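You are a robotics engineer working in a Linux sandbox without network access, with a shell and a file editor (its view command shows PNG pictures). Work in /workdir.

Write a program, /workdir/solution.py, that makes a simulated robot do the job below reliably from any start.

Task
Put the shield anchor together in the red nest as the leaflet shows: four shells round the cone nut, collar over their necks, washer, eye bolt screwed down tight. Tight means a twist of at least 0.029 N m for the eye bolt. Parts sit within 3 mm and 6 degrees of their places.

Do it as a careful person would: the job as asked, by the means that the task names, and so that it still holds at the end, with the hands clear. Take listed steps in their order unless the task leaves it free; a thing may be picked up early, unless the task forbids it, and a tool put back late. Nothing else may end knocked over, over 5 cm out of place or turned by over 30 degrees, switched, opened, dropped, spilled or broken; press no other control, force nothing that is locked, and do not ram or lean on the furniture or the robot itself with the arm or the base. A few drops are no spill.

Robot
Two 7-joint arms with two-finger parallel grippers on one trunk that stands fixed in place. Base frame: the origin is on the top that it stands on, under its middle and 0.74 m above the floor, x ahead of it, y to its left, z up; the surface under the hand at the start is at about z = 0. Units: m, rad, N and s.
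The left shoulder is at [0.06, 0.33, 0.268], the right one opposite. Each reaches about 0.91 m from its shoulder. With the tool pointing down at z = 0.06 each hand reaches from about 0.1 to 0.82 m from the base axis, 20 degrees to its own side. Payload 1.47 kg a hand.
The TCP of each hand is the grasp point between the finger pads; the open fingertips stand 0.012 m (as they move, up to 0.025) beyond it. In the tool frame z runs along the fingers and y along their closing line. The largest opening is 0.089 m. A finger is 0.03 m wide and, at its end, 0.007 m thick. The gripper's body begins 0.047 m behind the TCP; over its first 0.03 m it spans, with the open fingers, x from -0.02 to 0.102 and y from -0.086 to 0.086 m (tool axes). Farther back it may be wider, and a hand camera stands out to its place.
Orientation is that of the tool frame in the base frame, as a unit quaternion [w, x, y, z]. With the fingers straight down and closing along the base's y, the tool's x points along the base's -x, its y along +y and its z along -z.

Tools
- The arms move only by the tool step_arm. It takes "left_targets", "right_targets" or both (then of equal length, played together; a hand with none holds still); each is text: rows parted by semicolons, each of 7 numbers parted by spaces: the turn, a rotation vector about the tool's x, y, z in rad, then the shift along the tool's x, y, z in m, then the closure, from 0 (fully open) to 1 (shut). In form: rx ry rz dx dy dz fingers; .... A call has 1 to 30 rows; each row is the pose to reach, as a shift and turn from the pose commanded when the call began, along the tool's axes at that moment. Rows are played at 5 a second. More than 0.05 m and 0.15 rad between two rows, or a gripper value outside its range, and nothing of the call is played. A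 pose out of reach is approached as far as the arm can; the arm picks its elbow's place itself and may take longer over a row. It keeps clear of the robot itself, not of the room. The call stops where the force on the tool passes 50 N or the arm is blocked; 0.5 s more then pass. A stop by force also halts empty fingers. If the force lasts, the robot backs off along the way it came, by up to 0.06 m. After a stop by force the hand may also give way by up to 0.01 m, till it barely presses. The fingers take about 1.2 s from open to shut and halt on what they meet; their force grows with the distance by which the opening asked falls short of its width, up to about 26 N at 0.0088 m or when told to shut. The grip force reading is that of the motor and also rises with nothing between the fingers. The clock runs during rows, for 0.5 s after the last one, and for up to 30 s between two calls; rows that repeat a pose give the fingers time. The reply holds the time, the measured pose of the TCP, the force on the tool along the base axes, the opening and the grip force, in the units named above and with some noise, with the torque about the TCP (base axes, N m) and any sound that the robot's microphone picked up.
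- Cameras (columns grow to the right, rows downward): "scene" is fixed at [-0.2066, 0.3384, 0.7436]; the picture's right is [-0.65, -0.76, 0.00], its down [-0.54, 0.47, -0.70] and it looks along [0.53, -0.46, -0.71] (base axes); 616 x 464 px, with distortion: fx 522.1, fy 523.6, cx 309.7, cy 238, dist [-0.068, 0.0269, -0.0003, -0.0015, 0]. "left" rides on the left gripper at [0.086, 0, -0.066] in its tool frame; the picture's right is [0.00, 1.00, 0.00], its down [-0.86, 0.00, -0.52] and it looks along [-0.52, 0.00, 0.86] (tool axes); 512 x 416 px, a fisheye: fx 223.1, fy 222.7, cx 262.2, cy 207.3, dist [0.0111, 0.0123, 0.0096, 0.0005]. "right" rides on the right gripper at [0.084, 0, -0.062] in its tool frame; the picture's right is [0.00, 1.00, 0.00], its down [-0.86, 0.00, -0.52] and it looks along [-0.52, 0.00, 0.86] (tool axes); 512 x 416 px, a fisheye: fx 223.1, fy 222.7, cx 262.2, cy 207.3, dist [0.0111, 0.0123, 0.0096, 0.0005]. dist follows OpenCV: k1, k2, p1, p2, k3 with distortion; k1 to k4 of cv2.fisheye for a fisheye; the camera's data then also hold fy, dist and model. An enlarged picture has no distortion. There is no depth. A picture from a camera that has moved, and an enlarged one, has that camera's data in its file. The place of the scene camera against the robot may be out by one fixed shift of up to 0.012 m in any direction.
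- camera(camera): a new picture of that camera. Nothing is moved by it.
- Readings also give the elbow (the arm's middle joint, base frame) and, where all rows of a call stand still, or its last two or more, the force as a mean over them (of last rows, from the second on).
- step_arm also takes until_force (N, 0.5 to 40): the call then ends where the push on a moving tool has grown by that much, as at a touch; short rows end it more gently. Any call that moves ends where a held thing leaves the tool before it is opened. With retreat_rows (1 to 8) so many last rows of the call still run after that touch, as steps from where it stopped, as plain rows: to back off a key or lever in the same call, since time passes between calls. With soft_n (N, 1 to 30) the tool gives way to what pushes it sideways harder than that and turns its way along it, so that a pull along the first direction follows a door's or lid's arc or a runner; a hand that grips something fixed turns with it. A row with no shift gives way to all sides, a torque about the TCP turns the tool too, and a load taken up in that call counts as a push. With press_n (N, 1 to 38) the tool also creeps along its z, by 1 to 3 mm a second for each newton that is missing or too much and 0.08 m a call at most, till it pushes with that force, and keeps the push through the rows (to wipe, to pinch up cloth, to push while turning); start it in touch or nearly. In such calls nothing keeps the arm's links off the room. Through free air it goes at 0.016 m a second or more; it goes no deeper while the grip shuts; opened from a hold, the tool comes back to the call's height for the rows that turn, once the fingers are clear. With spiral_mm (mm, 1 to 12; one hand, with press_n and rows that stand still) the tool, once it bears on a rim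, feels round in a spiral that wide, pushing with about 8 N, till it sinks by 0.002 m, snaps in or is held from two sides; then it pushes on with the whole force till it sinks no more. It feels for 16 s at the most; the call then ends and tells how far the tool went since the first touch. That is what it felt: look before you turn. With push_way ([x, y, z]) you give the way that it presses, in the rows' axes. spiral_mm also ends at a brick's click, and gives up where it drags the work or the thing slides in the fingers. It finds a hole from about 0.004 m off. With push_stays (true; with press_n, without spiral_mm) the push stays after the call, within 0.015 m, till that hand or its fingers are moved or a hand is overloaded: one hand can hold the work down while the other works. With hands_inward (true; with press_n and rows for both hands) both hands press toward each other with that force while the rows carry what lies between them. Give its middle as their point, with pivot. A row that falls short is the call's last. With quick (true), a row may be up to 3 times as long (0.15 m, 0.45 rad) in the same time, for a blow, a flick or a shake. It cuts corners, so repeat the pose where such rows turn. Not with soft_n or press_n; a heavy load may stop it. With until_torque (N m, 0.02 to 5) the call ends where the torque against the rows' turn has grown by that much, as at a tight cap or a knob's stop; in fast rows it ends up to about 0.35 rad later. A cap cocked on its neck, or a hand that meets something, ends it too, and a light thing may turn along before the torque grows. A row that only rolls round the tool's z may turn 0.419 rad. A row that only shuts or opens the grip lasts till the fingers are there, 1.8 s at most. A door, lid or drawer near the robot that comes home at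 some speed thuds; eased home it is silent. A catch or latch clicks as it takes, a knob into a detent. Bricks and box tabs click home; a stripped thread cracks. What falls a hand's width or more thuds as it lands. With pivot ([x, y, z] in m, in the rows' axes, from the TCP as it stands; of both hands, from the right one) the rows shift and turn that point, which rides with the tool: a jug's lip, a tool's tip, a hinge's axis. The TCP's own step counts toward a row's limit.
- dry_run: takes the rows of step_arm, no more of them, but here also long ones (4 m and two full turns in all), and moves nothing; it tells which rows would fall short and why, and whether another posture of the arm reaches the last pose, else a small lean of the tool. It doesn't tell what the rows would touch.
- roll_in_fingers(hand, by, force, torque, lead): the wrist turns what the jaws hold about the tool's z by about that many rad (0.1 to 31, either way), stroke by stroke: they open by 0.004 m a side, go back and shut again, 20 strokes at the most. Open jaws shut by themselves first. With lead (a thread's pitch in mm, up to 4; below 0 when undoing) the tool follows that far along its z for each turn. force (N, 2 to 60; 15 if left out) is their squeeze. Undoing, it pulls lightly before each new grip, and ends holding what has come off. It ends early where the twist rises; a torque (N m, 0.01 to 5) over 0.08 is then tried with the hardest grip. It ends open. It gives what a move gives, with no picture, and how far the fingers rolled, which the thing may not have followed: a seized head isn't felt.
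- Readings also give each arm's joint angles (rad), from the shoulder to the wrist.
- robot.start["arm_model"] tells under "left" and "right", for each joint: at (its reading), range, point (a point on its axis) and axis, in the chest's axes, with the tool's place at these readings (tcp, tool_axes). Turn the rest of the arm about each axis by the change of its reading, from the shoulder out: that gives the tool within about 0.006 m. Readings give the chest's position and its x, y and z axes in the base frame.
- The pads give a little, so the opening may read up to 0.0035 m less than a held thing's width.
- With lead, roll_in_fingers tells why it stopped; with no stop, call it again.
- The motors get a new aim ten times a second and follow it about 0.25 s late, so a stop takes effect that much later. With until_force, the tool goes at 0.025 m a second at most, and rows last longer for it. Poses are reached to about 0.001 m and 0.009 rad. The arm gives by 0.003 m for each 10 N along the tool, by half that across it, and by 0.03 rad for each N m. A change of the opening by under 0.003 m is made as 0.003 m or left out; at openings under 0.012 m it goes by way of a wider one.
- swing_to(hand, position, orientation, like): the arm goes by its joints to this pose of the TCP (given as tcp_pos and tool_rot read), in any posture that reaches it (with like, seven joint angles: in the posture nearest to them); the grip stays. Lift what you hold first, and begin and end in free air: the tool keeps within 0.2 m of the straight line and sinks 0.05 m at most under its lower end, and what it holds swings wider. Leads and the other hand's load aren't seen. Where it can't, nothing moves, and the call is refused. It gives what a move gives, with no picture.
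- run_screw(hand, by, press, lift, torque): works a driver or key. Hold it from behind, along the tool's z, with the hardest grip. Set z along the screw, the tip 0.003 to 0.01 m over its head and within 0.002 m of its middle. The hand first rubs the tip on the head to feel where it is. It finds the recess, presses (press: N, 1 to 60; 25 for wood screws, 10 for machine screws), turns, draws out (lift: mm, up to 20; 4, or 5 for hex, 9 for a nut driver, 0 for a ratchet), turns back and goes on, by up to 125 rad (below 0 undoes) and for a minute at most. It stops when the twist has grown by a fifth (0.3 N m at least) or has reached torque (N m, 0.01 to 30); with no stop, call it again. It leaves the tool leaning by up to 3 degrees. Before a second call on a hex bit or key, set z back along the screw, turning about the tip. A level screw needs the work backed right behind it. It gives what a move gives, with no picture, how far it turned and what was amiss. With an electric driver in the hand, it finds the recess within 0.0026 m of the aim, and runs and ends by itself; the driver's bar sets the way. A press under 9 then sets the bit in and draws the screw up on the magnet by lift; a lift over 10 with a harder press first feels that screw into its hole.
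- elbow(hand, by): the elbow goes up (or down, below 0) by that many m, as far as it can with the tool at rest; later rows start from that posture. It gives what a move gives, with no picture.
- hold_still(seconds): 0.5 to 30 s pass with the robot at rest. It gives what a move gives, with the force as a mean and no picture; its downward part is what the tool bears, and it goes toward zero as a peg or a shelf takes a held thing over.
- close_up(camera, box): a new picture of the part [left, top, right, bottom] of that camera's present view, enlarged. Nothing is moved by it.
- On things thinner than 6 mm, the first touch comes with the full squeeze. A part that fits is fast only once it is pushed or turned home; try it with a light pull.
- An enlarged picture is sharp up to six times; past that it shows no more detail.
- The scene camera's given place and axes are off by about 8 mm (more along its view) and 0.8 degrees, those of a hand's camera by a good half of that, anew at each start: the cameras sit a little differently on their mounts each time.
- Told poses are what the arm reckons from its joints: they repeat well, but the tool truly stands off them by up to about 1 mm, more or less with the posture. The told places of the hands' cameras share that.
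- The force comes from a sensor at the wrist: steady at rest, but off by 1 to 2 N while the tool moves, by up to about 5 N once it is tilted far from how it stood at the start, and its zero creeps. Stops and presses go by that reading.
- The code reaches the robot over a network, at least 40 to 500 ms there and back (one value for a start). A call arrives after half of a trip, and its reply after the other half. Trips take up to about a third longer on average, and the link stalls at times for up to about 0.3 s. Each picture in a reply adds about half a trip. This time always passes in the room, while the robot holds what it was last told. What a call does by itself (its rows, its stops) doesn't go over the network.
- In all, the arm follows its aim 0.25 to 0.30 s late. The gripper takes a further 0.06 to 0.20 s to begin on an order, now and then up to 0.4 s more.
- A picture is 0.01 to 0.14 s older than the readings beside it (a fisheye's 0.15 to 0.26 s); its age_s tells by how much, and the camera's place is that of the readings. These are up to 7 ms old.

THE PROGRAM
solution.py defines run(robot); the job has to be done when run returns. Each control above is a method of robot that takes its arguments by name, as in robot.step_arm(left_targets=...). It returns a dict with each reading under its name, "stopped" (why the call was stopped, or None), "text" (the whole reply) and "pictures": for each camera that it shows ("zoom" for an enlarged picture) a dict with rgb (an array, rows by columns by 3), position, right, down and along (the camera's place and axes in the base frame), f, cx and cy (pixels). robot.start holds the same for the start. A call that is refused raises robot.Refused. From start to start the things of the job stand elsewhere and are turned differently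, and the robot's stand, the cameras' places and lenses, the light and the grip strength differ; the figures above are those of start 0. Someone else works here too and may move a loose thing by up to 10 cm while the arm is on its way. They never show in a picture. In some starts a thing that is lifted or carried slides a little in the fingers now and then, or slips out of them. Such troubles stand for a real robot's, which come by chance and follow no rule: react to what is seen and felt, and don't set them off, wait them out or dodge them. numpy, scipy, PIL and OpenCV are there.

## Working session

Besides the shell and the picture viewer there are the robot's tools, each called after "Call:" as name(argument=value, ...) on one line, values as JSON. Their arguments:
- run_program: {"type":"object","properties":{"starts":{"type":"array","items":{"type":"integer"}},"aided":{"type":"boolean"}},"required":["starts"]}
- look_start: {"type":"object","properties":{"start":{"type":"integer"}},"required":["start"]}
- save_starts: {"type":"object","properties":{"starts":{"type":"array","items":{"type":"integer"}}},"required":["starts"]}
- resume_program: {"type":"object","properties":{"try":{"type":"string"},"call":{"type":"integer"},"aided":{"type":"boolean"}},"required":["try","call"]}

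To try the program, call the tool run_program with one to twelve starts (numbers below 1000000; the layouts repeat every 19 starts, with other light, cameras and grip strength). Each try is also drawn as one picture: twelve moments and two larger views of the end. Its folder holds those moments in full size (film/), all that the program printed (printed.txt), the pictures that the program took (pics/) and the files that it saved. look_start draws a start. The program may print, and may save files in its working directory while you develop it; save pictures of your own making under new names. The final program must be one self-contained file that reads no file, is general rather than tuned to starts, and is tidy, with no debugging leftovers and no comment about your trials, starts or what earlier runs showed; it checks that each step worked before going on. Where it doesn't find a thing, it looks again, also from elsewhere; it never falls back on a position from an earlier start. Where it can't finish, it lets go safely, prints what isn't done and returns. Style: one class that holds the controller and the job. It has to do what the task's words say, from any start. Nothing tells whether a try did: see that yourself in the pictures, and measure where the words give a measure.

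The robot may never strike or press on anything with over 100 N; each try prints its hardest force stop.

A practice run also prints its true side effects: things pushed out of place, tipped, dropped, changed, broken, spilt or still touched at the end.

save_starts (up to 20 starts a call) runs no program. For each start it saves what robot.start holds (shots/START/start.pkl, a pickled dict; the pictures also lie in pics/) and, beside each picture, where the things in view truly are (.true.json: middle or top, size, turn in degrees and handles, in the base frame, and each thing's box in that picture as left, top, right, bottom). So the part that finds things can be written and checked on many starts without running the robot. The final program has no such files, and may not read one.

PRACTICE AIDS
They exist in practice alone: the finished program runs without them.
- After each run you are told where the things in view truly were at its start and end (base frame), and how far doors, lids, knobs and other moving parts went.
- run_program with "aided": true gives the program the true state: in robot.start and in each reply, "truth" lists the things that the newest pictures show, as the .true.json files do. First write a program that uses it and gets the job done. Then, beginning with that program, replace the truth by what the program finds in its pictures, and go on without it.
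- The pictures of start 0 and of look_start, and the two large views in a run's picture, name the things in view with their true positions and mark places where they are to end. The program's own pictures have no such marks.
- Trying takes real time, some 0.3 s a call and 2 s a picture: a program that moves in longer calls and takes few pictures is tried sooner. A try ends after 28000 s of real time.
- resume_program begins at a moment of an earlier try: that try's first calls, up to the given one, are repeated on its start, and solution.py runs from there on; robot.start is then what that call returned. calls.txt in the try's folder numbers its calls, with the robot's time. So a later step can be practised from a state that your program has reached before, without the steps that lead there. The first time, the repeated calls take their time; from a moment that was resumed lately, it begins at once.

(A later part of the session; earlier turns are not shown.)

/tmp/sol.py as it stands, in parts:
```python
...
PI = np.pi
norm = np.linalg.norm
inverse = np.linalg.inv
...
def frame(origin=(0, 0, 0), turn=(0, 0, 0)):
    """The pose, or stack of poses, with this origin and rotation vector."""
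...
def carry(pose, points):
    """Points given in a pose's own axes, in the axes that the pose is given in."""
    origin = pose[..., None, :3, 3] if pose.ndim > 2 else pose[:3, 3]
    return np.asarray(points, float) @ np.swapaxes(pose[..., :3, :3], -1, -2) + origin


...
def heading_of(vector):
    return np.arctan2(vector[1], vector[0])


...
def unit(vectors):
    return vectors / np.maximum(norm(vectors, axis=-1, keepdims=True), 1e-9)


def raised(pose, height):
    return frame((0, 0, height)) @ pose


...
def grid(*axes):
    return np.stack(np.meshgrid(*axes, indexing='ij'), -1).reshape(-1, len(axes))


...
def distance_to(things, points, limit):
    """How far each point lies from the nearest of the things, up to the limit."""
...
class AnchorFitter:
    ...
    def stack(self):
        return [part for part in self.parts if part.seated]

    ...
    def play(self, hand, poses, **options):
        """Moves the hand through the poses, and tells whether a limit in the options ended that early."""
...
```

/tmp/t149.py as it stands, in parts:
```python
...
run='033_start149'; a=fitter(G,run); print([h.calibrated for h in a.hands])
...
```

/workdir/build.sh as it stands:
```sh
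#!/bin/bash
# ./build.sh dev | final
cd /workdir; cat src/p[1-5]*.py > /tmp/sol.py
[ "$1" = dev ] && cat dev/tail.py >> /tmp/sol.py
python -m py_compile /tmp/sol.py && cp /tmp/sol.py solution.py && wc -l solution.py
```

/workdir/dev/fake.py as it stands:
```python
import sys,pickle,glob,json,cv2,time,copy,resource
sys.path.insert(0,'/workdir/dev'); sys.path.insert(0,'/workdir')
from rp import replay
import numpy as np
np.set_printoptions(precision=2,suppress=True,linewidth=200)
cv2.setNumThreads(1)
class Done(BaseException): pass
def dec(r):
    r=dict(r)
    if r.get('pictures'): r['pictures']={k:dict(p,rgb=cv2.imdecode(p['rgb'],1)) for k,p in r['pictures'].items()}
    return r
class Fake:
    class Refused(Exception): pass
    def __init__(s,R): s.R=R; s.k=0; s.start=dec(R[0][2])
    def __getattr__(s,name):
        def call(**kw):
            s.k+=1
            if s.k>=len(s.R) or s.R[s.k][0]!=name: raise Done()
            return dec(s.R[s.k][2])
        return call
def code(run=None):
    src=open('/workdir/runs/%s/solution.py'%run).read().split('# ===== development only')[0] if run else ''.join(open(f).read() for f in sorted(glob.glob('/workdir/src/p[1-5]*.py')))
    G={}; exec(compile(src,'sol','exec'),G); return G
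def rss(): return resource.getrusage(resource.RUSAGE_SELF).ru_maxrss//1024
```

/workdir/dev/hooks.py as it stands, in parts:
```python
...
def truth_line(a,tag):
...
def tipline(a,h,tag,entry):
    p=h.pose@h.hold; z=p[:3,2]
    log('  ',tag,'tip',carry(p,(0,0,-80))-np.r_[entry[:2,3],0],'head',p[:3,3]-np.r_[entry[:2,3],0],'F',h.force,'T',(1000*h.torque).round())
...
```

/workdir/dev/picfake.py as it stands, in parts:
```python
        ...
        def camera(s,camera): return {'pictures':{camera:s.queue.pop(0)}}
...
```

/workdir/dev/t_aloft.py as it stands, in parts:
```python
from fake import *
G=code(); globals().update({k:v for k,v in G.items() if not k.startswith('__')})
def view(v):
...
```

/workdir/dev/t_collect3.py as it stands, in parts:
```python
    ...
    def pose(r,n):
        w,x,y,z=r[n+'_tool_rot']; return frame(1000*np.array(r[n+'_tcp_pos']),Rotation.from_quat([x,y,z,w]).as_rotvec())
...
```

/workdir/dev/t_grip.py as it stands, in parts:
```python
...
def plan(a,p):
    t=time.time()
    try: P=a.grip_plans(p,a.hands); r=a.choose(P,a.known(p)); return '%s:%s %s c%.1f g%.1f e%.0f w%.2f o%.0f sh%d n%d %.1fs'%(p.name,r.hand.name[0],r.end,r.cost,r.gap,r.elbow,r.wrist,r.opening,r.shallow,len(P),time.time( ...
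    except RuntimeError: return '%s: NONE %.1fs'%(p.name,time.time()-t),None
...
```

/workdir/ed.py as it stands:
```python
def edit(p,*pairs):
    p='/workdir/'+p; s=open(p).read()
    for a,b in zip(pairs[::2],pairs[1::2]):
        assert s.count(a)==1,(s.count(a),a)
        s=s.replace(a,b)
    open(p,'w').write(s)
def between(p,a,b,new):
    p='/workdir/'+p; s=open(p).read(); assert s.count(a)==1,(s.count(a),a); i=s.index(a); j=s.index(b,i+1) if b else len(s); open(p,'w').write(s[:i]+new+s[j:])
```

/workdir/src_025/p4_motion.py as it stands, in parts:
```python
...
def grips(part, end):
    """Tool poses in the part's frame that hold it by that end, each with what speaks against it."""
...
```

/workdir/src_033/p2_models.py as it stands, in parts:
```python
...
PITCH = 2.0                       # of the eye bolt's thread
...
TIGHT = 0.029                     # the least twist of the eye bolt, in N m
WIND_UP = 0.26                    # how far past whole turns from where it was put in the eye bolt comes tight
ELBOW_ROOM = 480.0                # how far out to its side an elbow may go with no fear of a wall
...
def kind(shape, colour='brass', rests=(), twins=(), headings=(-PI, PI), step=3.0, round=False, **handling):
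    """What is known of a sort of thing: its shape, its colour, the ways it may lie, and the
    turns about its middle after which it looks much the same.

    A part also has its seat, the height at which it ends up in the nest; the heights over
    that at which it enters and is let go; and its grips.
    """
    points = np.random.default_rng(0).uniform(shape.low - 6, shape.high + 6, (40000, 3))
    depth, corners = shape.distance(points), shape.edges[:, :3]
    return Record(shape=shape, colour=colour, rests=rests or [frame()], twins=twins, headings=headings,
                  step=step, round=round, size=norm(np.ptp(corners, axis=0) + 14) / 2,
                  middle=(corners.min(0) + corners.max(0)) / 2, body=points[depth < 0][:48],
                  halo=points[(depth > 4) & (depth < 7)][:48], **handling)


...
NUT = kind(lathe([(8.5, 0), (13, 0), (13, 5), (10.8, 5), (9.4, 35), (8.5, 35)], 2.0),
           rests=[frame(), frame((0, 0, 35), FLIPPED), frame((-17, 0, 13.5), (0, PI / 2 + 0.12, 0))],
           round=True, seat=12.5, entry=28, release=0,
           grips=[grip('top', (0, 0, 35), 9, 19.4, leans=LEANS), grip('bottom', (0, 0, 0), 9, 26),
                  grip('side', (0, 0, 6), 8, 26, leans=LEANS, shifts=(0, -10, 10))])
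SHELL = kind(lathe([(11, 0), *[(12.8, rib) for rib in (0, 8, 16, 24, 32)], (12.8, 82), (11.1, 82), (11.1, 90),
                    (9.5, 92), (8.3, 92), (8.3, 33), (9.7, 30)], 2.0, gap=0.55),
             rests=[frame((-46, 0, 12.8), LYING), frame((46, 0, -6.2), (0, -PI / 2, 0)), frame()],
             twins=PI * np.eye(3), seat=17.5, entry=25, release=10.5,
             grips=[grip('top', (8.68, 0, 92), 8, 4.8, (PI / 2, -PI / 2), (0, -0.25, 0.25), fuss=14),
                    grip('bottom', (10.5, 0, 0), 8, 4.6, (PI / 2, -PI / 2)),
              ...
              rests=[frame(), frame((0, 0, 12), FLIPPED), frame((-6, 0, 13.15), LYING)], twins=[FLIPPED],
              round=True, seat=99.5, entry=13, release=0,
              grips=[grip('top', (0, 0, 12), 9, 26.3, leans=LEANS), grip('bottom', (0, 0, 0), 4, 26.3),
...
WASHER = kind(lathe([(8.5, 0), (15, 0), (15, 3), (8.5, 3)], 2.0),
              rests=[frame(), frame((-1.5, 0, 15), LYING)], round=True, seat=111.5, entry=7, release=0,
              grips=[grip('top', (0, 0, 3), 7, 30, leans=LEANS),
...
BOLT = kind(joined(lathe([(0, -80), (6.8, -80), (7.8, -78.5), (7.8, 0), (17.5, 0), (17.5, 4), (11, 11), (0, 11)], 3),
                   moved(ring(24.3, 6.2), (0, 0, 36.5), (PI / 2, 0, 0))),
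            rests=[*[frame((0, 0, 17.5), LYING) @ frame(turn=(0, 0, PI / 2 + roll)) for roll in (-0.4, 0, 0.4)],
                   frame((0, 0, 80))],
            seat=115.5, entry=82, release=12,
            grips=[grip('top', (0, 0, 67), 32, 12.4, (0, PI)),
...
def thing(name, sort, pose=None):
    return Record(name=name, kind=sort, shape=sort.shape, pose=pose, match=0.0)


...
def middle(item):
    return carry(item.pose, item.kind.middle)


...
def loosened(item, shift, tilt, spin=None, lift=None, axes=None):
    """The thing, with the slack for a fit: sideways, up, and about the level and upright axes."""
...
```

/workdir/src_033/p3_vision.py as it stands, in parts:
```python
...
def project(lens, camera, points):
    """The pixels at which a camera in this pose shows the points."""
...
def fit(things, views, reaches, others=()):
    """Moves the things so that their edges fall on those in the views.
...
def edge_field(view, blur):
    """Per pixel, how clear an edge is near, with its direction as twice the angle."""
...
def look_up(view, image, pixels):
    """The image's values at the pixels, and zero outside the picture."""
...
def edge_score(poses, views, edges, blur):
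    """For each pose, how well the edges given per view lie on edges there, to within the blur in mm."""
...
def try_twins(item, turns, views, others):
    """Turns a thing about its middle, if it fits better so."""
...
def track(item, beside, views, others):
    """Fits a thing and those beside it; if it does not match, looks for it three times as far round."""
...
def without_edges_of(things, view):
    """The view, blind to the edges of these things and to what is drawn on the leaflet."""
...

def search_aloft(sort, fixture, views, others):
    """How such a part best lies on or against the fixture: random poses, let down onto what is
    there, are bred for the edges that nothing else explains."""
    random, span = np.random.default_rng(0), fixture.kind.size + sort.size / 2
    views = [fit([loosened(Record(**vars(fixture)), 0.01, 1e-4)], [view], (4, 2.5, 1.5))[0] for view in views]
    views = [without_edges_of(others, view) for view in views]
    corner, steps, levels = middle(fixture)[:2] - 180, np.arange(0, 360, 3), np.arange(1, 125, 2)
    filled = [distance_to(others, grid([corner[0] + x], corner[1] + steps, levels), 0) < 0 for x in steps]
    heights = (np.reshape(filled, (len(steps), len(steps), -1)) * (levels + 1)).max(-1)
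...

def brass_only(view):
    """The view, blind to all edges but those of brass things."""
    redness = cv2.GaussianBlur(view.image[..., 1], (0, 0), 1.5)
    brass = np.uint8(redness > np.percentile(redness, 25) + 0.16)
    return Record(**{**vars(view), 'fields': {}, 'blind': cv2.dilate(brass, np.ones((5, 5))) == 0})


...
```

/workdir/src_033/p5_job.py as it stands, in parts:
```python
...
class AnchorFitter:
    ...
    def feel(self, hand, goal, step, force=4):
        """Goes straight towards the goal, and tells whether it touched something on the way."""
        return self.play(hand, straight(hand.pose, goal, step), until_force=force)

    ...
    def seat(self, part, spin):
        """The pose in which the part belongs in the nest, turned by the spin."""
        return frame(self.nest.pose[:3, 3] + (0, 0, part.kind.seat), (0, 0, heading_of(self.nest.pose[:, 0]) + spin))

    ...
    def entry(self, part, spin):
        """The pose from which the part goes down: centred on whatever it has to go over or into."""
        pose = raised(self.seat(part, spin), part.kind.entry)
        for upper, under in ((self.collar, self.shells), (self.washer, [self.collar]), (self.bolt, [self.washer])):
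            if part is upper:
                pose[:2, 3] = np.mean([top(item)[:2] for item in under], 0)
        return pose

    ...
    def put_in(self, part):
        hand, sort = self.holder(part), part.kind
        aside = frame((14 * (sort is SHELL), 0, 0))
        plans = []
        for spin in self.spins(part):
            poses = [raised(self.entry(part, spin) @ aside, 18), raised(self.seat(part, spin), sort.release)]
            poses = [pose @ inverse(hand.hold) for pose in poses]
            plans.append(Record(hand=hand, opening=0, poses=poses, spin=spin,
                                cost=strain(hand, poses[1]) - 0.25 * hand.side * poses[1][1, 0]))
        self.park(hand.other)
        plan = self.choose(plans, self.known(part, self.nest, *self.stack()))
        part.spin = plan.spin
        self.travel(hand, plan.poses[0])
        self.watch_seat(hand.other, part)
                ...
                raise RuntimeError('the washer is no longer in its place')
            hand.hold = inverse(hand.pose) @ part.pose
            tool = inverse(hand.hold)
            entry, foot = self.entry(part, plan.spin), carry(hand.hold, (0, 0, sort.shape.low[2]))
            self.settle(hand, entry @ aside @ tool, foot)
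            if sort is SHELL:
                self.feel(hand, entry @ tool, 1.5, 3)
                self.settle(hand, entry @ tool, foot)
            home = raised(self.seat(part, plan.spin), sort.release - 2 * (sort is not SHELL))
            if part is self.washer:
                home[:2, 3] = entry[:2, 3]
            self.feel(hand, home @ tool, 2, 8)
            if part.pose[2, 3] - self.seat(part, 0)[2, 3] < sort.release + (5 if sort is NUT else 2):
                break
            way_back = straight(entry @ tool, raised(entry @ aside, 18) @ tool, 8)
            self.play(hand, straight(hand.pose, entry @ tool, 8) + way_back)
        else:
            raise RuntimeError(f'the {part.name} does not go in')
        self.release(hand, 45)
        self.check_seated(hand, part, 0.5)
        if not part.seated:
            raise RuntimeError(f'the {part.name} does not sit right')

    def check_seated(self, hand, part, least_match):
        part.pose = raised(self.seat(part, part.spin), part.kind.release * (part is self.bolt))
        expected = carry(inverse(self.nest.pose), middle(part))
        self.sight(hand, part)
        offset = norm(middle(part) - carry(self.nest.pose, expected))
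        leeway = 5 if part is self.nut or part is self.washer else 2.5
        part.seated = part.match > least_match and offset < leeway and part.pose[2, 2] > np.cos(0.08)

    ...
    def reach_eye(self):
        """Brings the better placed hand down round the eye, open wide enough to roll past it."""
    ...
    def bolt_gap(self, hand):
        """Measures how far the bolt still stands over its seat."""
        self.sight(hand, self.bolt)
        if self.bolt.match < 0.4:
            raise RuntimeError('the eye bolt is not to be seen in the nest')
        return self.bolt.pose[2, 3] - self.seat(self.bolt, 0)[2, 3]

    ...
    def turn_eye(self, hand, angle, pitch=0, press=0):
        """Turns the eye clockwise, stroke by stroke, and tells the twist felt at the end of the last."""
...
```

```bash
cd /workdir; cat runs/037_start140/log.txt | cut -c1-260 | sed -n 7,40p
```

```text
    0 #9 entry [317.3  96.3 197.5] nest [315.   96.1  -0. ]
  829 #12    entry tip [ -0.6   0.3 117.2] head [ -0.4  -0.  197.2] F [-0.2 -0.3 -3. ] T [ 50. -20.   0.]
  829 #13 TRUE entry shell(316 85 63 y-87 t0) shell(305 95 63 y179 t0) shell(315 105 63 y91 t0) shell(325 96 63 y2 t0) collar(316 95 105 y-114 t0) washer(317 96 113 y-17 t0) bolt(317 96 190 y15 t0)
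  832 #14    h 70 tip [  0.4   0.1 106.1] head [  0.1   0.4 186.1] F [-0.3  0.  -3.2] T [ 10. -50. -10.]
  832 #15 TRUE h 70 shell(316 85 63 y-87 t0) shell(305 95 63 y179 t0) shell(315 105 63 y92 t0) shell(325 96 63 y2 t0) collar(315 95 105 y-114 t0) washer(315 95 113 y-18 t0) bolt(316 96 173 y15 t1)
  835 #16    h 55 tip [-0.7  0.2 89.9] head [ -0.3  -0.1 169.9] F [-0.2 -0.1 -3. ] T [ 30. -30.  10.]
  835 #17 TRUE h 55 shell(316 85 63 y-87 t0) shell(305 95 63 y179 t0) shell(315 105 63 y92 t0) shell(325 96 63 y2 t0) collar(315 95 105 y-114 t0) washer(315 95 113 y-18 t0) bolt(315 95 157 y15 t1)
  838 #18    h 40 tip [ 0.6 -0.3 76.1] head [  0.3  -0.  156.1] F [-0.3 -0.2 -3. ] T [ 30. -40.   0.]
  838 #19 TRUE h 40 shell(316 85 63 y-87 t0) shell(305 95 63 y179 t0) shell(315 105 63 y92 t0) shell(325 96 63 y2 t0) collar(315 95 105 y-114 t0) washer(315 95 113 y-18 t0) bolt(315 95 143 y15 t1)
  841 #20    h 30 tip [-0.4  0.2 65.3] head [ -0.2   0.1 145.3] F [-0.1  0.  -3.1] T [  0. -30.   0.]
  841 #21 TRUE h 30 shell(316 85 63 y-87 t0) shell(305 95 63 y179 t0) shell(315 105 63 y92 t0) shell(325 96 63 y2 t0) collar(315 95 105 y-114 t0) washer(315 95 113 y-18 t0) bolt(315 96 132 y15 t1)
  843 #22    h 22 tip [-0.6  0.  57.9] head [ -0.2  -0.1 137.9] F [-0.3 -0.4 -3.2] T [ 80. -50.   0.]
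  843 #23 TRUE h 22 shell(316 85 63 y-87 t0) shell(305 95 63 y179 t0) shell(315 105 63 y92 t0) shell(325 96 63 y2 t0) collar(315 95 105 y-114 t0) washer(315 95 113 y-18 t0) bolt(315 95 125 y15 t1)
  845 #24    h 17 tip [ 0.6 -0.2 52.6] head [  0.2   0.2 132.6] F [-0.5 -0.8 -0.7] T [-10. -30.   0.]
  845 #25 TRUE h 17 shell(316 86 63 y-88 t1) shell(305 95 63 y-179 t1) shell(315 105 63 y92 t0) shell(325 96 63 y2 t1) collar(316 96 105 y-114 t1) washer(316 96 113 y-18 t1) bolt(316 96 119 y15 t1)
  847 #26    h 14 tip [ 0.4  0.7 52.7] head [  0.5   0.9 132.7] F [-0.6 -1.7  5.6] T [-140.  -10.  -10.]
  847 #27 TRUE h 14 shell(316 86 63 y-88 t1) shell(306 96 63 y-180 t1) shell(315 105 63 y92 t1) shell(325 96 63 y2 t1) collar(316 96 105 y-114 t1) washer(316 96 113 y-18 t1) bolt(316 96 119 y15 t1)
  850 #28    stop: stopped in row 3 (right hand): the force on the tool changed by as much as was asked; the commanded pose now lies on the
  850 #28   touched; to go [ 0.4 -0.3 -5.4] tcp z 192.0
  850 #28    h 12 tip [ 0.3  0.7 52.8] head [ -0.1   0.5 132.8] F [-0.4 -0.7 -1.7] T [-10. -10.   0.]
  850 #29 TRUE h 12 shell(316 86 63 y-88 t1) shell(305 95 63 y-180 t1) shell(315 105 63 y92 t1) shell(325 96 63 y2 t1) collar(315 96 105 y-114 t1) washer(316 96 113 y-18 t1) bolt(315 96 119 y15 t1)
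  850 #29   release right [314.9  96.6 132.8] tilt(-0.3 -0.2 +1) hd15 m0.81/0 F [-0.4 -0.7 -1.7]
  854 #32 TRUE released shell(315 85 63 y-88 t0) shell(305 95 63 y-179 t0) shell(314 105 63 y92 t0) shell(324 95 63 y2 t0) collar(315 95 105 y-114 t0) washer(315 95 113 y-18 t0) bolt(315 95 119 y15 t0)
  854 #36   sight eye bolt [314.5  95.3 126.8] tilt(0.2 -0.1 +1) hd15 m0.80/0 nest [314.9  95.9  -0.1] tilt(-0.0 0.1 +1) hd0 m0.81/0  [3]
  854 #36       tops [ 0.1 -0.2 47.7]/0.00 [-10.6  -0.7 109.6]/0.90 [ -1.8 -10.3 109.7]/0.80 [  9.1   0.1 109.8]/0.90 [  0.    8.7 109.7]/0.85 [ -0.1  -0.4 111.9]/0.54 [  1.2   0.1 114.5]/0.39
  854 #36 seated True
```

```bash
cd /workdir && python - <<'EOF'
from ed import *
edit('src/p2_models.py',
"""WIND_UP = 0.26 """,
"""THREAD = 12.0                     # how far the eye bolt stands over its seat as it meets the cone nut
WIND_UP = 0.26 """,
"""    A part also has its seat, the height at which it ends up in the nest; the heights over
    that at which it enters and is let go; and its grips.
""",
"""    A part also has its seat, the height at which it ends up in the nest; the heights over that
    at which it enters, at which it is let go, and above which a touch means a jam; and its grips.
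""",
"seat=12.5, entry=28, release=0,","seat=12.5, entry=28, release=-2, jam=5,",
"seat=17.5, entry=25, release=10.5,","seat=17.5, entry=25, release=10.5, jam=12.5,",
"seat=99.5, entry=13, release=0,","seat=99.5, entry=13, release=-2, jam=2,",
"seat=111.5, entry=7, release=0,","seat=111.5, entry=7, release=-2, jam=2.5,",
"seat=115.5, entry=82, release=12,","seat=115.5, entry=82, release=THREAD + 3, jam=THREAD + 25,")
edit('src/p5_job.py',
"""            home = raised(self.seat(part, plan.spin), sort.release - 2 * (sort is not SHELL))
            if part is self.washer:
                home[:2, 3] = entry[:2, 3]
            self.feel(hand, home @ tool, 2, 8)
            if part.pose[2, 3] - self.seat(part, 0)[2, 3] < sort.release + (5 if sort is NUT else 2):
                break
""",
"""            home = self.seat(part, plan.spin)
            if part is self.washer:
                home[:2, 3] = entry[:2, 3]
            for height in np.arange(sort.release, sort.entry, 15)[::-1]:
                if self.feel(hand, raised(home, height) @ tool, 2, 8):
                    break
            if part.pose[2, 3] - home[2, 3] < sort.jam:
                break
""",
"raised(self.seat(part, spin), sort.release)]","raised(self.seat(part, spin), max(sort.release, 0))]",
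"part.kind.release * (part is self.bolt))","THREAD * (part is self.bolt))",
"leeway = 5 if part is self.nut or part is self.washer else 2.5","leeway = 2.5 if part.kind is SHELL or part is self.collar else 5")
EOF
cat > dev/variant.py <<'EOF'
axis=a.seat(b,b.spin)
for height in np.arange(BOLT.release,BOLT.entry,15)[::-1]:
    stop=a.feel(h,raised(axis,height)@tool,2,8); tipline(a,h,'h %d'%height,axis)
    if stop: break
truth_line(a,'down')
EOF
cat >> dev/hooks_bolt.py <<'EOF'
    if MORE:
        h=a.reach_eye(); a.watcher=h; a.turn_eye(h,4*PI,PITCH); a.bolt_gap(h); truth_line(a,'turned')
MORE=True
EOF
cp dev/hooks_bolt.py dev/hooks.py && ./build.sh dev
```

```text
1930 solution.py
```

Call:
resume_program(try="033_start140", call=421, aided=true)

```text
start 140: the program ran to its end; ended at 939 s after 59 calls; force stops 0; side effects: none; picture: runs/038_start140/film.png
truly, at the start (base frame, m): cone nut middle [0.243, -0.196, 0.018], turned -142.0 degrees; shield shell middle [0.322, 0.309, 0.06], turned -156.0 degrees; shield shell middle [0.348, 0.251, 0.06], turned -156.0 degrees; shield shell middle [0.384, 0.337, 0.06], turned -156.0 degrees; shield shell middle [0.41, 0.279, 0.06], turned -156.0 degrees; shield collar middle [0.153, 0.185, 0.006], turned -103.0 degrees; thick washer middle [0.255, -0.054, 0.025], turned -103.0 degrees; eye bolt middle [0.173, 0.026, 0.018], turned 32.0 degrees; shield anchor leaflet middle [0.541, -0.119, 0.133], turned -79.0 degrees; shell holder middle [0.366, 0.294, 0.019], turned -66.0 degrees; eye bolt holder middle [0.298, -0.028, 0.029], turned -103.0 degrees
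truly, at the end (base frame, m): shield shell middle [0.315, 0.086, 0.063], turned -87.0 degrees; shield shell middle [0.305, 0.096, 0.063], turned 173.0 degrees; shield shell middle [0.315, 0.105, 0.063], turned 87.0 degrees; shield shell middle [0.324, 0.096, 0.063], turned 1.0 degrees; shield collar middle [0.314, 0.095, 0.105], turned -116.0 degrees; thick washer middle [0.314, 0.095, 0.113], turned -22.0 degrees; eye bolt middle [0.315, 0.095, 0.115], turned 15.0 degrees; eye bolt holder middle [0.298, -0.028, 0.029], turned -103.0 degrees; shell holder middle [0.365, 0.294, 0.019], turned -66.0 degrees; shield anchor leaflet middle [0.541, -0.119, 0.133], turned -79.0 degrees; folded red t-shirt middle [0.259, -0.692, 0.029], turned -89.0 degrees; folded red t-shirt middle [0.266, -0.689, 0.009], turned -91.0 degrees
t=931 real=349 cpu=29
```

```bash
cd /workdir; cat runs/038_start140/log.txt | cut -c1-260 | sed -n 7,40p
```

```text
    0 #9 entry [317.3  96.3 197.5] nest [315.   96.2  -0. ]
  830 #12    entry tip [  0.7   0.2 117.3] head [  0.5   0.3 197.3] F [-0.4 -0.2 -3.3] T [ 30. -50. -10.]
  830 #13 TRUE entry shell(316 85 63 y-87 t0) shell(305 95 63 y179 t0) shell(315 105 63 y91 t0) shell(325 96 63 y2 t0) collar(316 95 105 y-114 t0) washer(317 96 113 y-17 t0) bolt(318 96 190 y15 t1)
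  832 #14    h 75 tip [ -0.7   0.3 110.6] head [ -0.3  -0.1 190.6] F [ 0.   0.  -2.8] T [ 10. -10.   0.]
  835 #15    h 60 tip [ 0.1 -0.8 95.2] head [ -0.1  -0.4 175.2] F [-0.3 -0.2 -2.9] T [ 40. -50.   0.]
  838 #16    h 45 tip [ 0.5 -0.5 80.6] head [  0.3  -0.1 160.6] F [-0.2 -0.2 -3.3] T [ 40. -30.   0.]
  840 #17    h 30 tip [-0.5  0.4 65.2] head [ -0.1   0.2 145.2] F [-0.1 -0.4 -3.2] T [ 60. -10.   0.]
  842 #18    h 15 tip [ 0.8 -0.3 50.9] head [  0.6  -0.  130.9] F [-0.2  0.  -3.1] T [ 10. -30.  10.]
  842 #19 TRUE down shell(316 85 63 y-87 t0) shell(305 95 63 y179 t0) shell(315 105 63 y92 t0) shell(325 95 63 y2 t0) collar(315 95 105 y-114 t0) washer(315 95 113 y-18 t0) bolt(316 96 124 y15 t1)
  842 #19   release right [315.6  96.2 130.9] tilt(-0.1 0.2 +1) hd15 m0.81/0 F [-0.2  0.  -3.1]
  847 #22 TRUE released shell(316 86 63 y-85 t0) shell(306 96 63 y176 t0) shell(315 105 63 y87 t0) shell(325 96 63 y3 t0) collar(315 95 105 y-113 t0) washer(315 95 113 y-19 t0) bolt(315 95 119 y15 t0)
  847 #26   sight eye bolt [315.1  95.7 127.2] tilt(-0.4 -0.2 +1) hd15 m0.83/0 nest [315.   95.7  -0.1] tilt(-0.0 0.0 +1) hd0 m0.80/0  [3]
  847 #26       tops [ 0.  -0.  47.7]/0.33 [-10.5  -0.8 109.5]/0.90 [ -1.8  -9.8 109.7]/0.86 [  9.    0.6 109.8]/0.86 [  0.1   9.2 109.5]/0.74 [ -0.1  -0.1 111.8]/0.69 [  2.    0.6 114.3]/0.36
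  847 #26 seated True
  866 #30   plan left cost 0.22 gap 30.0 elbow 346 fold 2.53 wrist 0.98 open 75  polar [346.4 -42.6 186.2  57.4  -0.   -0. ]
  871 #34   sight eye bolt [315.9  96.9 127.3] tilt(-0.0 0.2 +1) hd15 m0.83/0 nest [316.1  96.7  -0.1] tilt(-0.0 0.0 +1) hd0 m0.80/0  [4]
  871 #34       tops [-0.1  0.3 47.7]/1.00 [-10.6  -0.8 109.6]/0.00 [ -1.4  -9.4 109.8]/0.74 [  8.7   0.7 109.9]/0.91 [ -0.2   9.2 109.6]/0.90 [ -0.8   0.1 112. ]/1.00 [  1.7   1.  114.4]/0.39
  871 #34   GAP 11.92
  931 #55   turned 720 (2.0,) {} twist 0.0 F [-0.5 -0.5  0.5]
  931 #58   sight eye bolt [315.2  96.7 123. ] tilt(0.7 0.4 +1) hd15 m0.84/0 nest [315.8  96.6  -0.1] tilt(-0.0 0.1 +1) hd0 m0.83/0  [5]
  931 #58       tops [-0.1  0.3 47.7]/0.00 [-10.6  -0.7 109.6]/0.00 [ -2.3 -10.5 109.8]/0.80 [  8.6   0.1 110. ]/0.91 [  0.4   9.  109.6]/0.89 [ -0.7   0.4 111.9]/0.90 [  2.8   1.8 114.1]/0.33
  931 #58   GAP 7.63
  931 #59 TRUE turned shell(315 86 63 y-87 t0) shell(315 105 63 y87 t0) shell(324 96 63 y1 t0) collar(314 95 105 y-116 t0) washer(314 95 113 y-22 t0) bolt(315 95 115 y15 t0)
```

```bash
cd /workdir && cat > dev/variant.py <<'EOF'
axis=a.seat(b,b.spin)
for height in np.arange(BOLT.release,BOLT.entry,15)[::-1]:
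    stop=a.feel(h,raised(axis,height)@tool,2,8); tipline(a,h,'h %d'%height,axis)
    if stop: break
for k in range(6):
    miss=axis[:2,3]-carry(b.pose,(0,0,-80))[:2]
    if norm(miss)<.25: break
    a.play(h,[frame((*(.7*miss),0))@h.pose]*2); tipline(a,h,'trim',axis)
truth_line(a,'trimmed')
for k in range(3):
    a.feel(h,raised(h.pose,-1.5),1,4); tipline(a,h,'sink',axis)
truth_line(a,'down')
EOF
sed -i 's/^MORE=True/MORE=False/' dev/hooks_bolt.py; cp dev/hooks_bolt.py dev/hooks.py && ./build.sh dev
```

```text
1930 solution.py
```

Call:
resume_program(try="033_start140", call=421, aided=true)

```text
start 140: the program ran to its end; ended at 862 s after 36 calls; force stops 0; side effects: none; picture: runs/039_start140/film.png
truly, at the start (base frame, m): cone nut middle [0.243, -0.196, 0.018], turned -142.0 degrees; shield shell middle [0.322, 0.309, 0.06], turned -156.0 degrees; shield shell middle [0.348, 0.251, 0.06], turned -156.0 degrees; shield shell middle [0.384, 0.337, 0.06], turned -156.0 degrees; shield shell middle [0.41, 0.279, 0.06], turned -156.0 degrees; shield collar middle [0.153, 0.185, 0.006], turned -103.0 degrees; thick washer middle [0.255, -0.054, 0.025], turned -103.0 degrees; eye bolt middle [0.173, 0.026, 0.018], turned 32.0 degrees; shield anchor leaflet middle [0.541, -0.119, 0.133], turned -79.0 degrees; shell holder middle [0.366, 0.294, 0.019], turned -66.0 degrees; eye bolt holder middle [0.298, -0.028, 0.029], turned -103.0 degrees
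truly, at the end (base frame, m): shield shell middle [0.305, 0.096, 0.063], turned 175.0 degrees; shield shell middle [0.315, 0.104, 0.063], turned 90.0 degrees; shield shell middle [0.325, 0.096, 0.063], turned 3.0 degrees; shield collar middle [0.315, 0.095, 0.105], turned -117.0 degrees; thick washer middle [0.315, 0.095, 0.113], turned -19.0 degrees; eye bolt middle [0.315, 0.095, 0.119], turned 15.0 degrees; eye bolt holder middle [0.298, -0.028, 0.029], turned -103.0 degrees; shell holder middle [0.365, 0.294, 0.019], turned -66.0 degrees; shield anchor leaflet middle [0.541, -0.119, 0.133], turned -79.0 degrees
t=858 real=184 cpu=17
```

```bash
cd /workdir; cat runs/039_start140/log.txt | cut -c1-260 | sed -n 7,40p
```

```text
    0 #9 entry [317.3  96.3 197.4] nest [315.   96.2  -0.1]
  829 #12    entry tip [ -0.4  -0.1 117.3] head [ -0.3  -0.2 197.3] F [-0.3 -0.2 -3.3] T [ 30. -40.   0.]
  829 #13 TRUE entry shell(316 85 63 y-87 t0) shell(305 95 63 y179 t0) shell(315 105 63 y91 t0) shell(325 96 63 y2 t0) collar(316 95 105 y-114 t0) washer(317 96 113 y-17 t0) bolt(318 96 190 y15 t1)
  832 #14    h 75 tip [  1.1  -0.3 110.7] head [  0.7  -0.  190.7] F [-0.3 -0.1 -3.1] T [ 10. -40.   0.]
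  834 #15    h 60 tip [-0.3  0.4 94.7] head [ -0.1   0.1 174.7] F [ 0.1  0.  -2.9] T [10. 10.  0.]
  837 #16    h 45 tip [ 0.2 -0.  81.1] head [ -0.2   0.1 161.1] F [-0.1 -0.3 -3.2] T [ 60. -10.   0.]
  839 #17    h 30 tip [-0.6  0.9 64.8] head [ -0.2   0.7 144.8] F [-0.2 -0.3 -3.3] T [ 50. -20.   0.]
  842 #18    h 15 tip [ 0.  -0.7 50.7] head [  0.1  -0.5 130.7] F [-0.4 -0.1 -3.1] T [ 20. -40.  10.]
  843 #19    trim tip [-0.1 -0.7 50.9] head [  0.   -0.5 130.9] F [-0.1 -0.2 -3. ] T [ 40. -10.   0.]
  844 #20    trim tip [ 0.6 -0.1 50.5] head [  0.7   0.1 130.5] F [-0.7 -0.2 -3.1] T [ 20. -80.   0.]
  846 #21    trim tip [-0.1  0.6 50.8] head [  0.    0.8 130.8] F [-0.6 -0.4 -2.8] T [ 50. -80.   0.]
  847 #22    trim tip [-0.1  0.6 50.8] head [  0.    0.8 130.8] F [-0.4 -0.3 -2.9] T [ 60. -50.   0.]
  848 #23    trim tip [-0.1 -1.1 50.5] head [  0.   -0.9 130.5] F [-0.3  0.  -3.1] T [ 20. -30.   0.]
  850 #24    trim tip [-0.3  0.4 50.7] head [ -0.2   0.6 130.7] F [-0.2 -0.3 -3.3] T [ 60. -10.  10.]
  850 #25 TRUE trimmed shell(316 85 63 y-87 t0) shell(305 95 63 y179 t0) shell(315 105 63 y92 t0) shell(325 95 63 y2 t0) collar(315 95 105 y-114 t0) washer(316 95 112 y-18 t0) bolt(315 96 123 y15 t1)
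  852 #26    sink tip [-0.5  0.2 49.4] head [ -0.4   0.4 129.4] F [-0.4  0.  -3.3] T [  0. -60.   0.]
  853 #27    sink tip [-0.5  0.3 48.4] head [ -0.4   0.5 128.4] F [-0.5 -0.3 -3.1] T [ 30. -60.  10.]
  854 #28    sink tip [-0.6  0.2 46.6] head [ -0.5   0.4 126.6] F [-0.5 -0.4 -2.5] T [ 20. -60.   0.]
  854 #29 TRUE down shell(315 86 63 y-91 t1) shell(306 96 63 y175 t1) shell(316 105 63 y90 t1) shell(325 96 63 y3 t1) collar(316 96 105 y-117 t1) washer(316 96 113 y-19 t1) bolt(315 96 119 y15 t1)
  854 #29   release right [314.5  96.6 126.6] tilt(0.1 0.1 +1) hd15 m0.81/0 F [-0.5 -0.4 -2.5]
  858 #32 TRUE released shell(315 85 63 y-91 t0) shell(305 96 63 y175 t0) shell(315 104 63 y90 t0) shell(325 96 63 y3 t0) collar(315 95 105 y-117 t0) washer(315 95 113 y-19 t0) bolt(315 95 119 y15 t0)
  858 #36   sight eye bolt [314.5  95.6 126.6] tilt(0.1 0.0 +1) hd15 m0.80/0 nest [315.   96.2  -0.2] tilt(-0.0 0.1 +1) hd0 m0.80/0  [3]
  858 #36       tops [ 0.1 -0.2 47.8]/0.33 [-10.2  -1.1 109.7]/0.88 [ -0.3 -10.  109.7]/0.77 [  9.8   0.6 109.7]/0.87 [  0.8   9.  109.9]/0.76 [  0.5  -0.6 111.9]/0.53 [  1.2  -0.1 114.6]/0.43
  858 #36 seated True
```

```bash
cd /workdir && python - <<'EOF'
from ed import *
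edit('src/p2_models.py',"release=THREAD + 3, jam=THREAD + 25,","release=THREAD - 1, jam=THREAD + 25,")
between('src/p3_vision.py','def search_aloft(','def brass_only(','''def edges_in_space(views, points):
    """How well the views agree that an edge runs through each point, and the way that it would run."""
    strengths, moments = [], 0
    for view in views:
        pixels = project(view.lens, view.camera, points + np.eye(4, 3, -1)[:, None])
        scale = view.lens['f'] / norm(points.mean(0) - view.camera[:3, 3])
        field = look_up(view, edge_field(view, 1.3 * scale), pixels[0]).astype(float)
        angle = heading_of(field.T) / 2
        across = unit(np.sum((pixels[1:] - pixels[0]) * np.c_[np.cos(angle), np.sin(angle)], -1).T)
        strengths.append(norm(field, axis=1))
        moments = moments + np.einsum('n,ni,nj->nij', strengths[-1], across, across)
    spreads, ways = np.linalg.eigh(moments)
    return np.maximum(np.sum(strengths, 0) - np.max(strengths, 0) - 10 * spreads[:, 0], 0), ways[..., 0]


def laid_along(points, ways, edges, random):
    """Poses that lay each of the edges through a point and along its way, rolled about that by chance."""
    first, second = (np.stack([along, side, np.cross(along, side)], -1) for along in (ways, edges[:, 3:6])
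                     for side in [unit(np.cross(along, random.normal(size=along.shape)))])
    poses = frame(points)
    poses[:, :3, :3] = first @ np.swapaxes(second, 1, 2)
    return poses @ frame(-edges[:, :3])


def search_aloft(sort, fixture, views, others):
    """How such a part best lies on or against the fixture: poses are laid along the edges that nothing
    else explains, and those that rest on something are bred for a better fit."""
    random, span, centre = np.random.default_rng(0), fixture.kind.size + sort.size / 2, middle(fixture)
    views = [fit([loosened(Record(**vars(fixture)), 0.01, 1e-4)], [view], (4, 2.5, 1.5))[0] for view in views]
    views = [without_edges_of(others, view) for view in views]
    axes = np.arange(-span, span, 2.5), np.arange(-span, span, 2.5), np.arange(0, 125, 2.5)
    points = grid(*axes) + (*centre[:2], 0)
    gaps = np.concatenate([np.minimum(distance_to(others, some, 10), some[:, 2]) for some in np.array_split(points, 40)])
    agreement, ways = map(np.concatenate, zip(*(edges_in_space(views, some) for some in np.array_split(points, 20))))
    weights = (agreement * (gaps > -1)) ** 4 + 1e-9
    seeds = random.choice(len(points), 16000, p=weights / weights.sum())
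    poses = laid_along(points[seeds], ways[seeds], random.choice(sort.shape.edges, len(seeds)), random)
    skin, edges = random.choice(sort.shape.surface, 60), [random.choice(sort.shape.edges, 40)]

    def merit(poses, blur):
        cells = np.round((carry(poses, skin) - points[0]) / 2.5).astype(int)
        gap = gaps[np.ravel_multi_index(np.moveaxis(cells, -1, 0), tuple(map(len, axes)), 'clip')].min(1)
        gap = np.minimum(gap, carry(poses, skin)[..., 2].min(1))
        scores = np.array([edge_score(poses, [view], edges, blur) for view in views])
        return scores.sum(0) - 0.8 * scores.max(0) - 0.05 * np.maximum(abs(gap) - blur, 0)

    for blur, keep in ((3, 300), (2, 150), (1.3, 60), (0.9, 30), (0.6, 30)):
        parents = poses[np.argsort(-merit(poses, blur))[:keep]]
        pivots = frame(np.repeat(carry(parents, sort.middle[None])[:, 0], 20, 0))
        change = frame(random.normal(0, blur, (len(pivots), 3)), random.normal(0, blur / sort.size, (len(pivots), 3)))
        poses = np.concatenate([parents, pivots @ change @ inverse(pivots) @ np.repeat(parents, 20, 0)])
    found = loosened(thing('', sort, parents[0]), 2, 3 / sort.size)
    track(found, [], views, others)
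    try_twins(found, sort.twins, views, others)
    return found


''')
EOF
grep -n "def between" -A8 ed.py; time python /tmp/t149.py
```

```text
7:def between(p,a,b,new):
8-    p='/workdir/'+p; s=open(p).read(); assert s.count(a)==1,(s.count(a),a); i=s.index(a); j=s.index(b,i+1) if b else len(s); open(p,'w').write(s[:i]+new+s[j:])
[True, True]
leaflet [415.29 -19.27  -0.13] mid [490.01 -21.62 131.76] axis [-0. -0.  1.] x [ 1.   -0.03  0.  ] m0.00
nest [214.84  96.86   0.13] mid [214.83  96.83  18.63] axis [-0. -0.  1.] x [1. 0. 0.] m0.65
bolt holder [ 311.67 -170.66   -0.19] mid [ 311.67 -170.67   28.84] axis [ 0. -0.  1.] x [-0.29 -0.96 -0.  ] m0.00
shell holder [315.75 260.02  -0.16] mid [315.75 260.02  18.84] axis [0. 0. 1.] x [-1.    0.08  0.  ] m0.00
[465, 476]
[322.   270.68  27.14] mid [367.53 264.21  17.57] axis [ 0.99 -0.11 -0.  ] x [-0.02 -0.17 -0.98] m0.64 True 4.4s
[510, 520]
[317.1  251.39  29.11] mid [362.89 259.58  22.52] axis [ 0.99 -0.03 -0.14] x [ 0.03  1.   -0.02] m0.42 True 4.6s
[544, 555, 556]
[322.21 274.26  27.29] mid [367.44 265.05  18.57] axis [ 0.99 -0.11 -0.  ] x [-0.05 -0.43 -0.9 ] m0.51 True 6.7s
real	0m40.748s
user	0m39.783s
sys	0m0.780s
```

View /workdir/v/a.png

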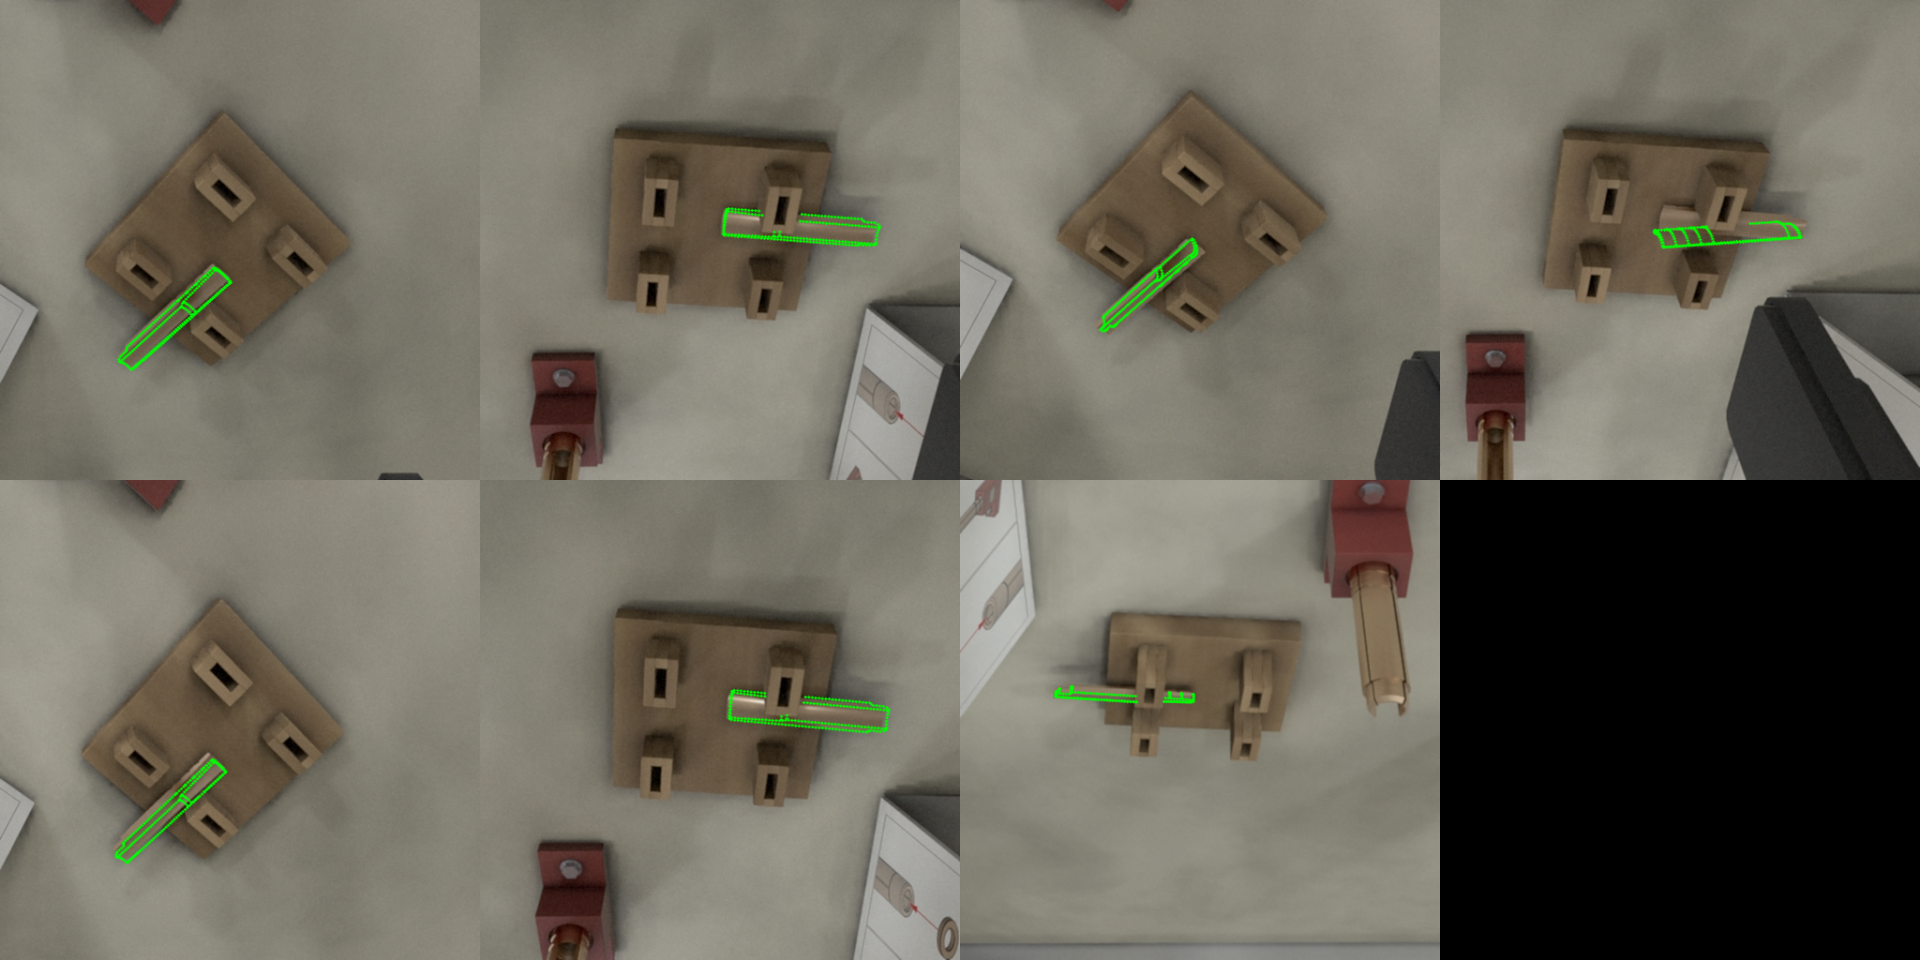

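```bash
cd /workdir/dev && sed -e "s/G=code();/G=code('033_start140');/" t_aloft.py > t_aloft_old.py && ls -la ../cases/a026* | awk '{print $5,$9}' && (timeout 280 python t_aloft.py 026_start0 026_start13 026_start14 026_start16 026_start2 026_start3 026_start5 026_start7 026_start9 > /tmp/new.txt 2>&1 & timeout 280 python t_aloft_old.py 026_start0 026_start13 026_start14 026_start16 026_start2 026_start3 026_start5 026_start7 026_start9 > /tmp/old.txt 2>&1; wait); echo NEW; cat /tmp/new.txt; echo OLD; cat /tmp/old.txt
```

```text
6404699 ../cases/a026_start0.pkl
19639233 ../cases/a026_start13.pkl
14640416 ../cases/a026_start14.pkl
34288639 ../cases/a026_start16.pkl
52679389 ../cases/a026_start2.pkl
40765627 ../cases/a026_start3.pkl
52167354 ../cases/a026_start5.pkl
60777044 ../cases/a026_start7.pkl
12479934 ../cases/a026_start9.pkl
NEW
026_start0 272 shell 4 shell holder mid[204. 125.  42.] z[-0.85  0.53 -0.  ] m0.57 col 0.00 in 0.00 low 38.6
026_start14 418 washer bolt holder mid[281. -99.  15.] z[ 0.01 -0.   -1.  ] m0.94 col 0.00 in 0.00 low 13.3
026_start14 418 washer shell holder mid[293. 126.  -0.] z[ 0.99  0.08 -0.13] m0.54 col -0.69 in 0.00 low -15.5
026_start2 446 shell 4 shell holder mid[350. 183.  61.] z[-0.  0.  1.] m0.74 col 0.68 in 0.00 low 14.8
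026_start2 483 shell 4 bolt holder mid[342.  40.   5.] z[0.09 0.99 0.08] m0.43 col -0.52 in 0.00 low -6.5
026_start2 483 shell 4 shell holder mid[350. 183.  61.] z[-0.01  0.    1.  ] m0.69 col 0.51 in 0.00 low 15.1
OLD
026_start14 418 washer bolt holder mid[281. -99.  15.] z[-0.01  0.    1.  ] m0.95 col 0.00 in 0.00 low 13.2
026_start14 418 washer shell holder mid[293. 130.  -2.] z[ 0.98  0.02 -0.2 ] m0.50 col -0.85 in 0.00 low -17.0
026_start2 220 shell 4 shell holder mid[351. 177.  56.] z[ 0.   -0.05  1.  ] m0.44 col 0.01 in 0.00 low 10.3
026_start2 367 shell 4 shell holder mid[351. 178.  54.] z[ 0.   -0.04  1.  ] m0.50 col 0.45 in 0.00 low 8.2
026_start2 411 shell 4 shell holder mid[350. 184.  58.] z[-0.01 -0.    1.  ] m0.60 col 0.55 in 0.00 low 12.3
026_start2 446 shell 4 shell holder mid[350. 183.  61.] z[-0.  0.  1.] m0.74 col 0.68 in 0.00 low 14.8
026_start2 483 shell 4 shell holder mid[350. 183.  61.] z[-0.01  0.    1.  ] m0.69 col 0.51 in 0.00 low 15.1
026_start2 527 shell 4 shell holder mid[351. 182.  54.] z[ 0.01 -0.04  1.  ] m0.51 col 0.51 in 0.02 low 8.1
026_start2 563 shell 4 shell holder mid[350. 183.  61.] z[-0.  0.  1.] m0.72 col 0.68 in 0.00 low 14.7
026_start3 513 washer nest mid[341.  17.  14.] z[ 1.    0.02 -0.08] m0.43 col -0.35 in 0.00 low -0.7
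026_start3 513 washer bolt holder mid[ 271. -228.   22.] z[-0.51  0.04 -0.86] m0.84 col 0.00 in 0.00 low 13.6
```

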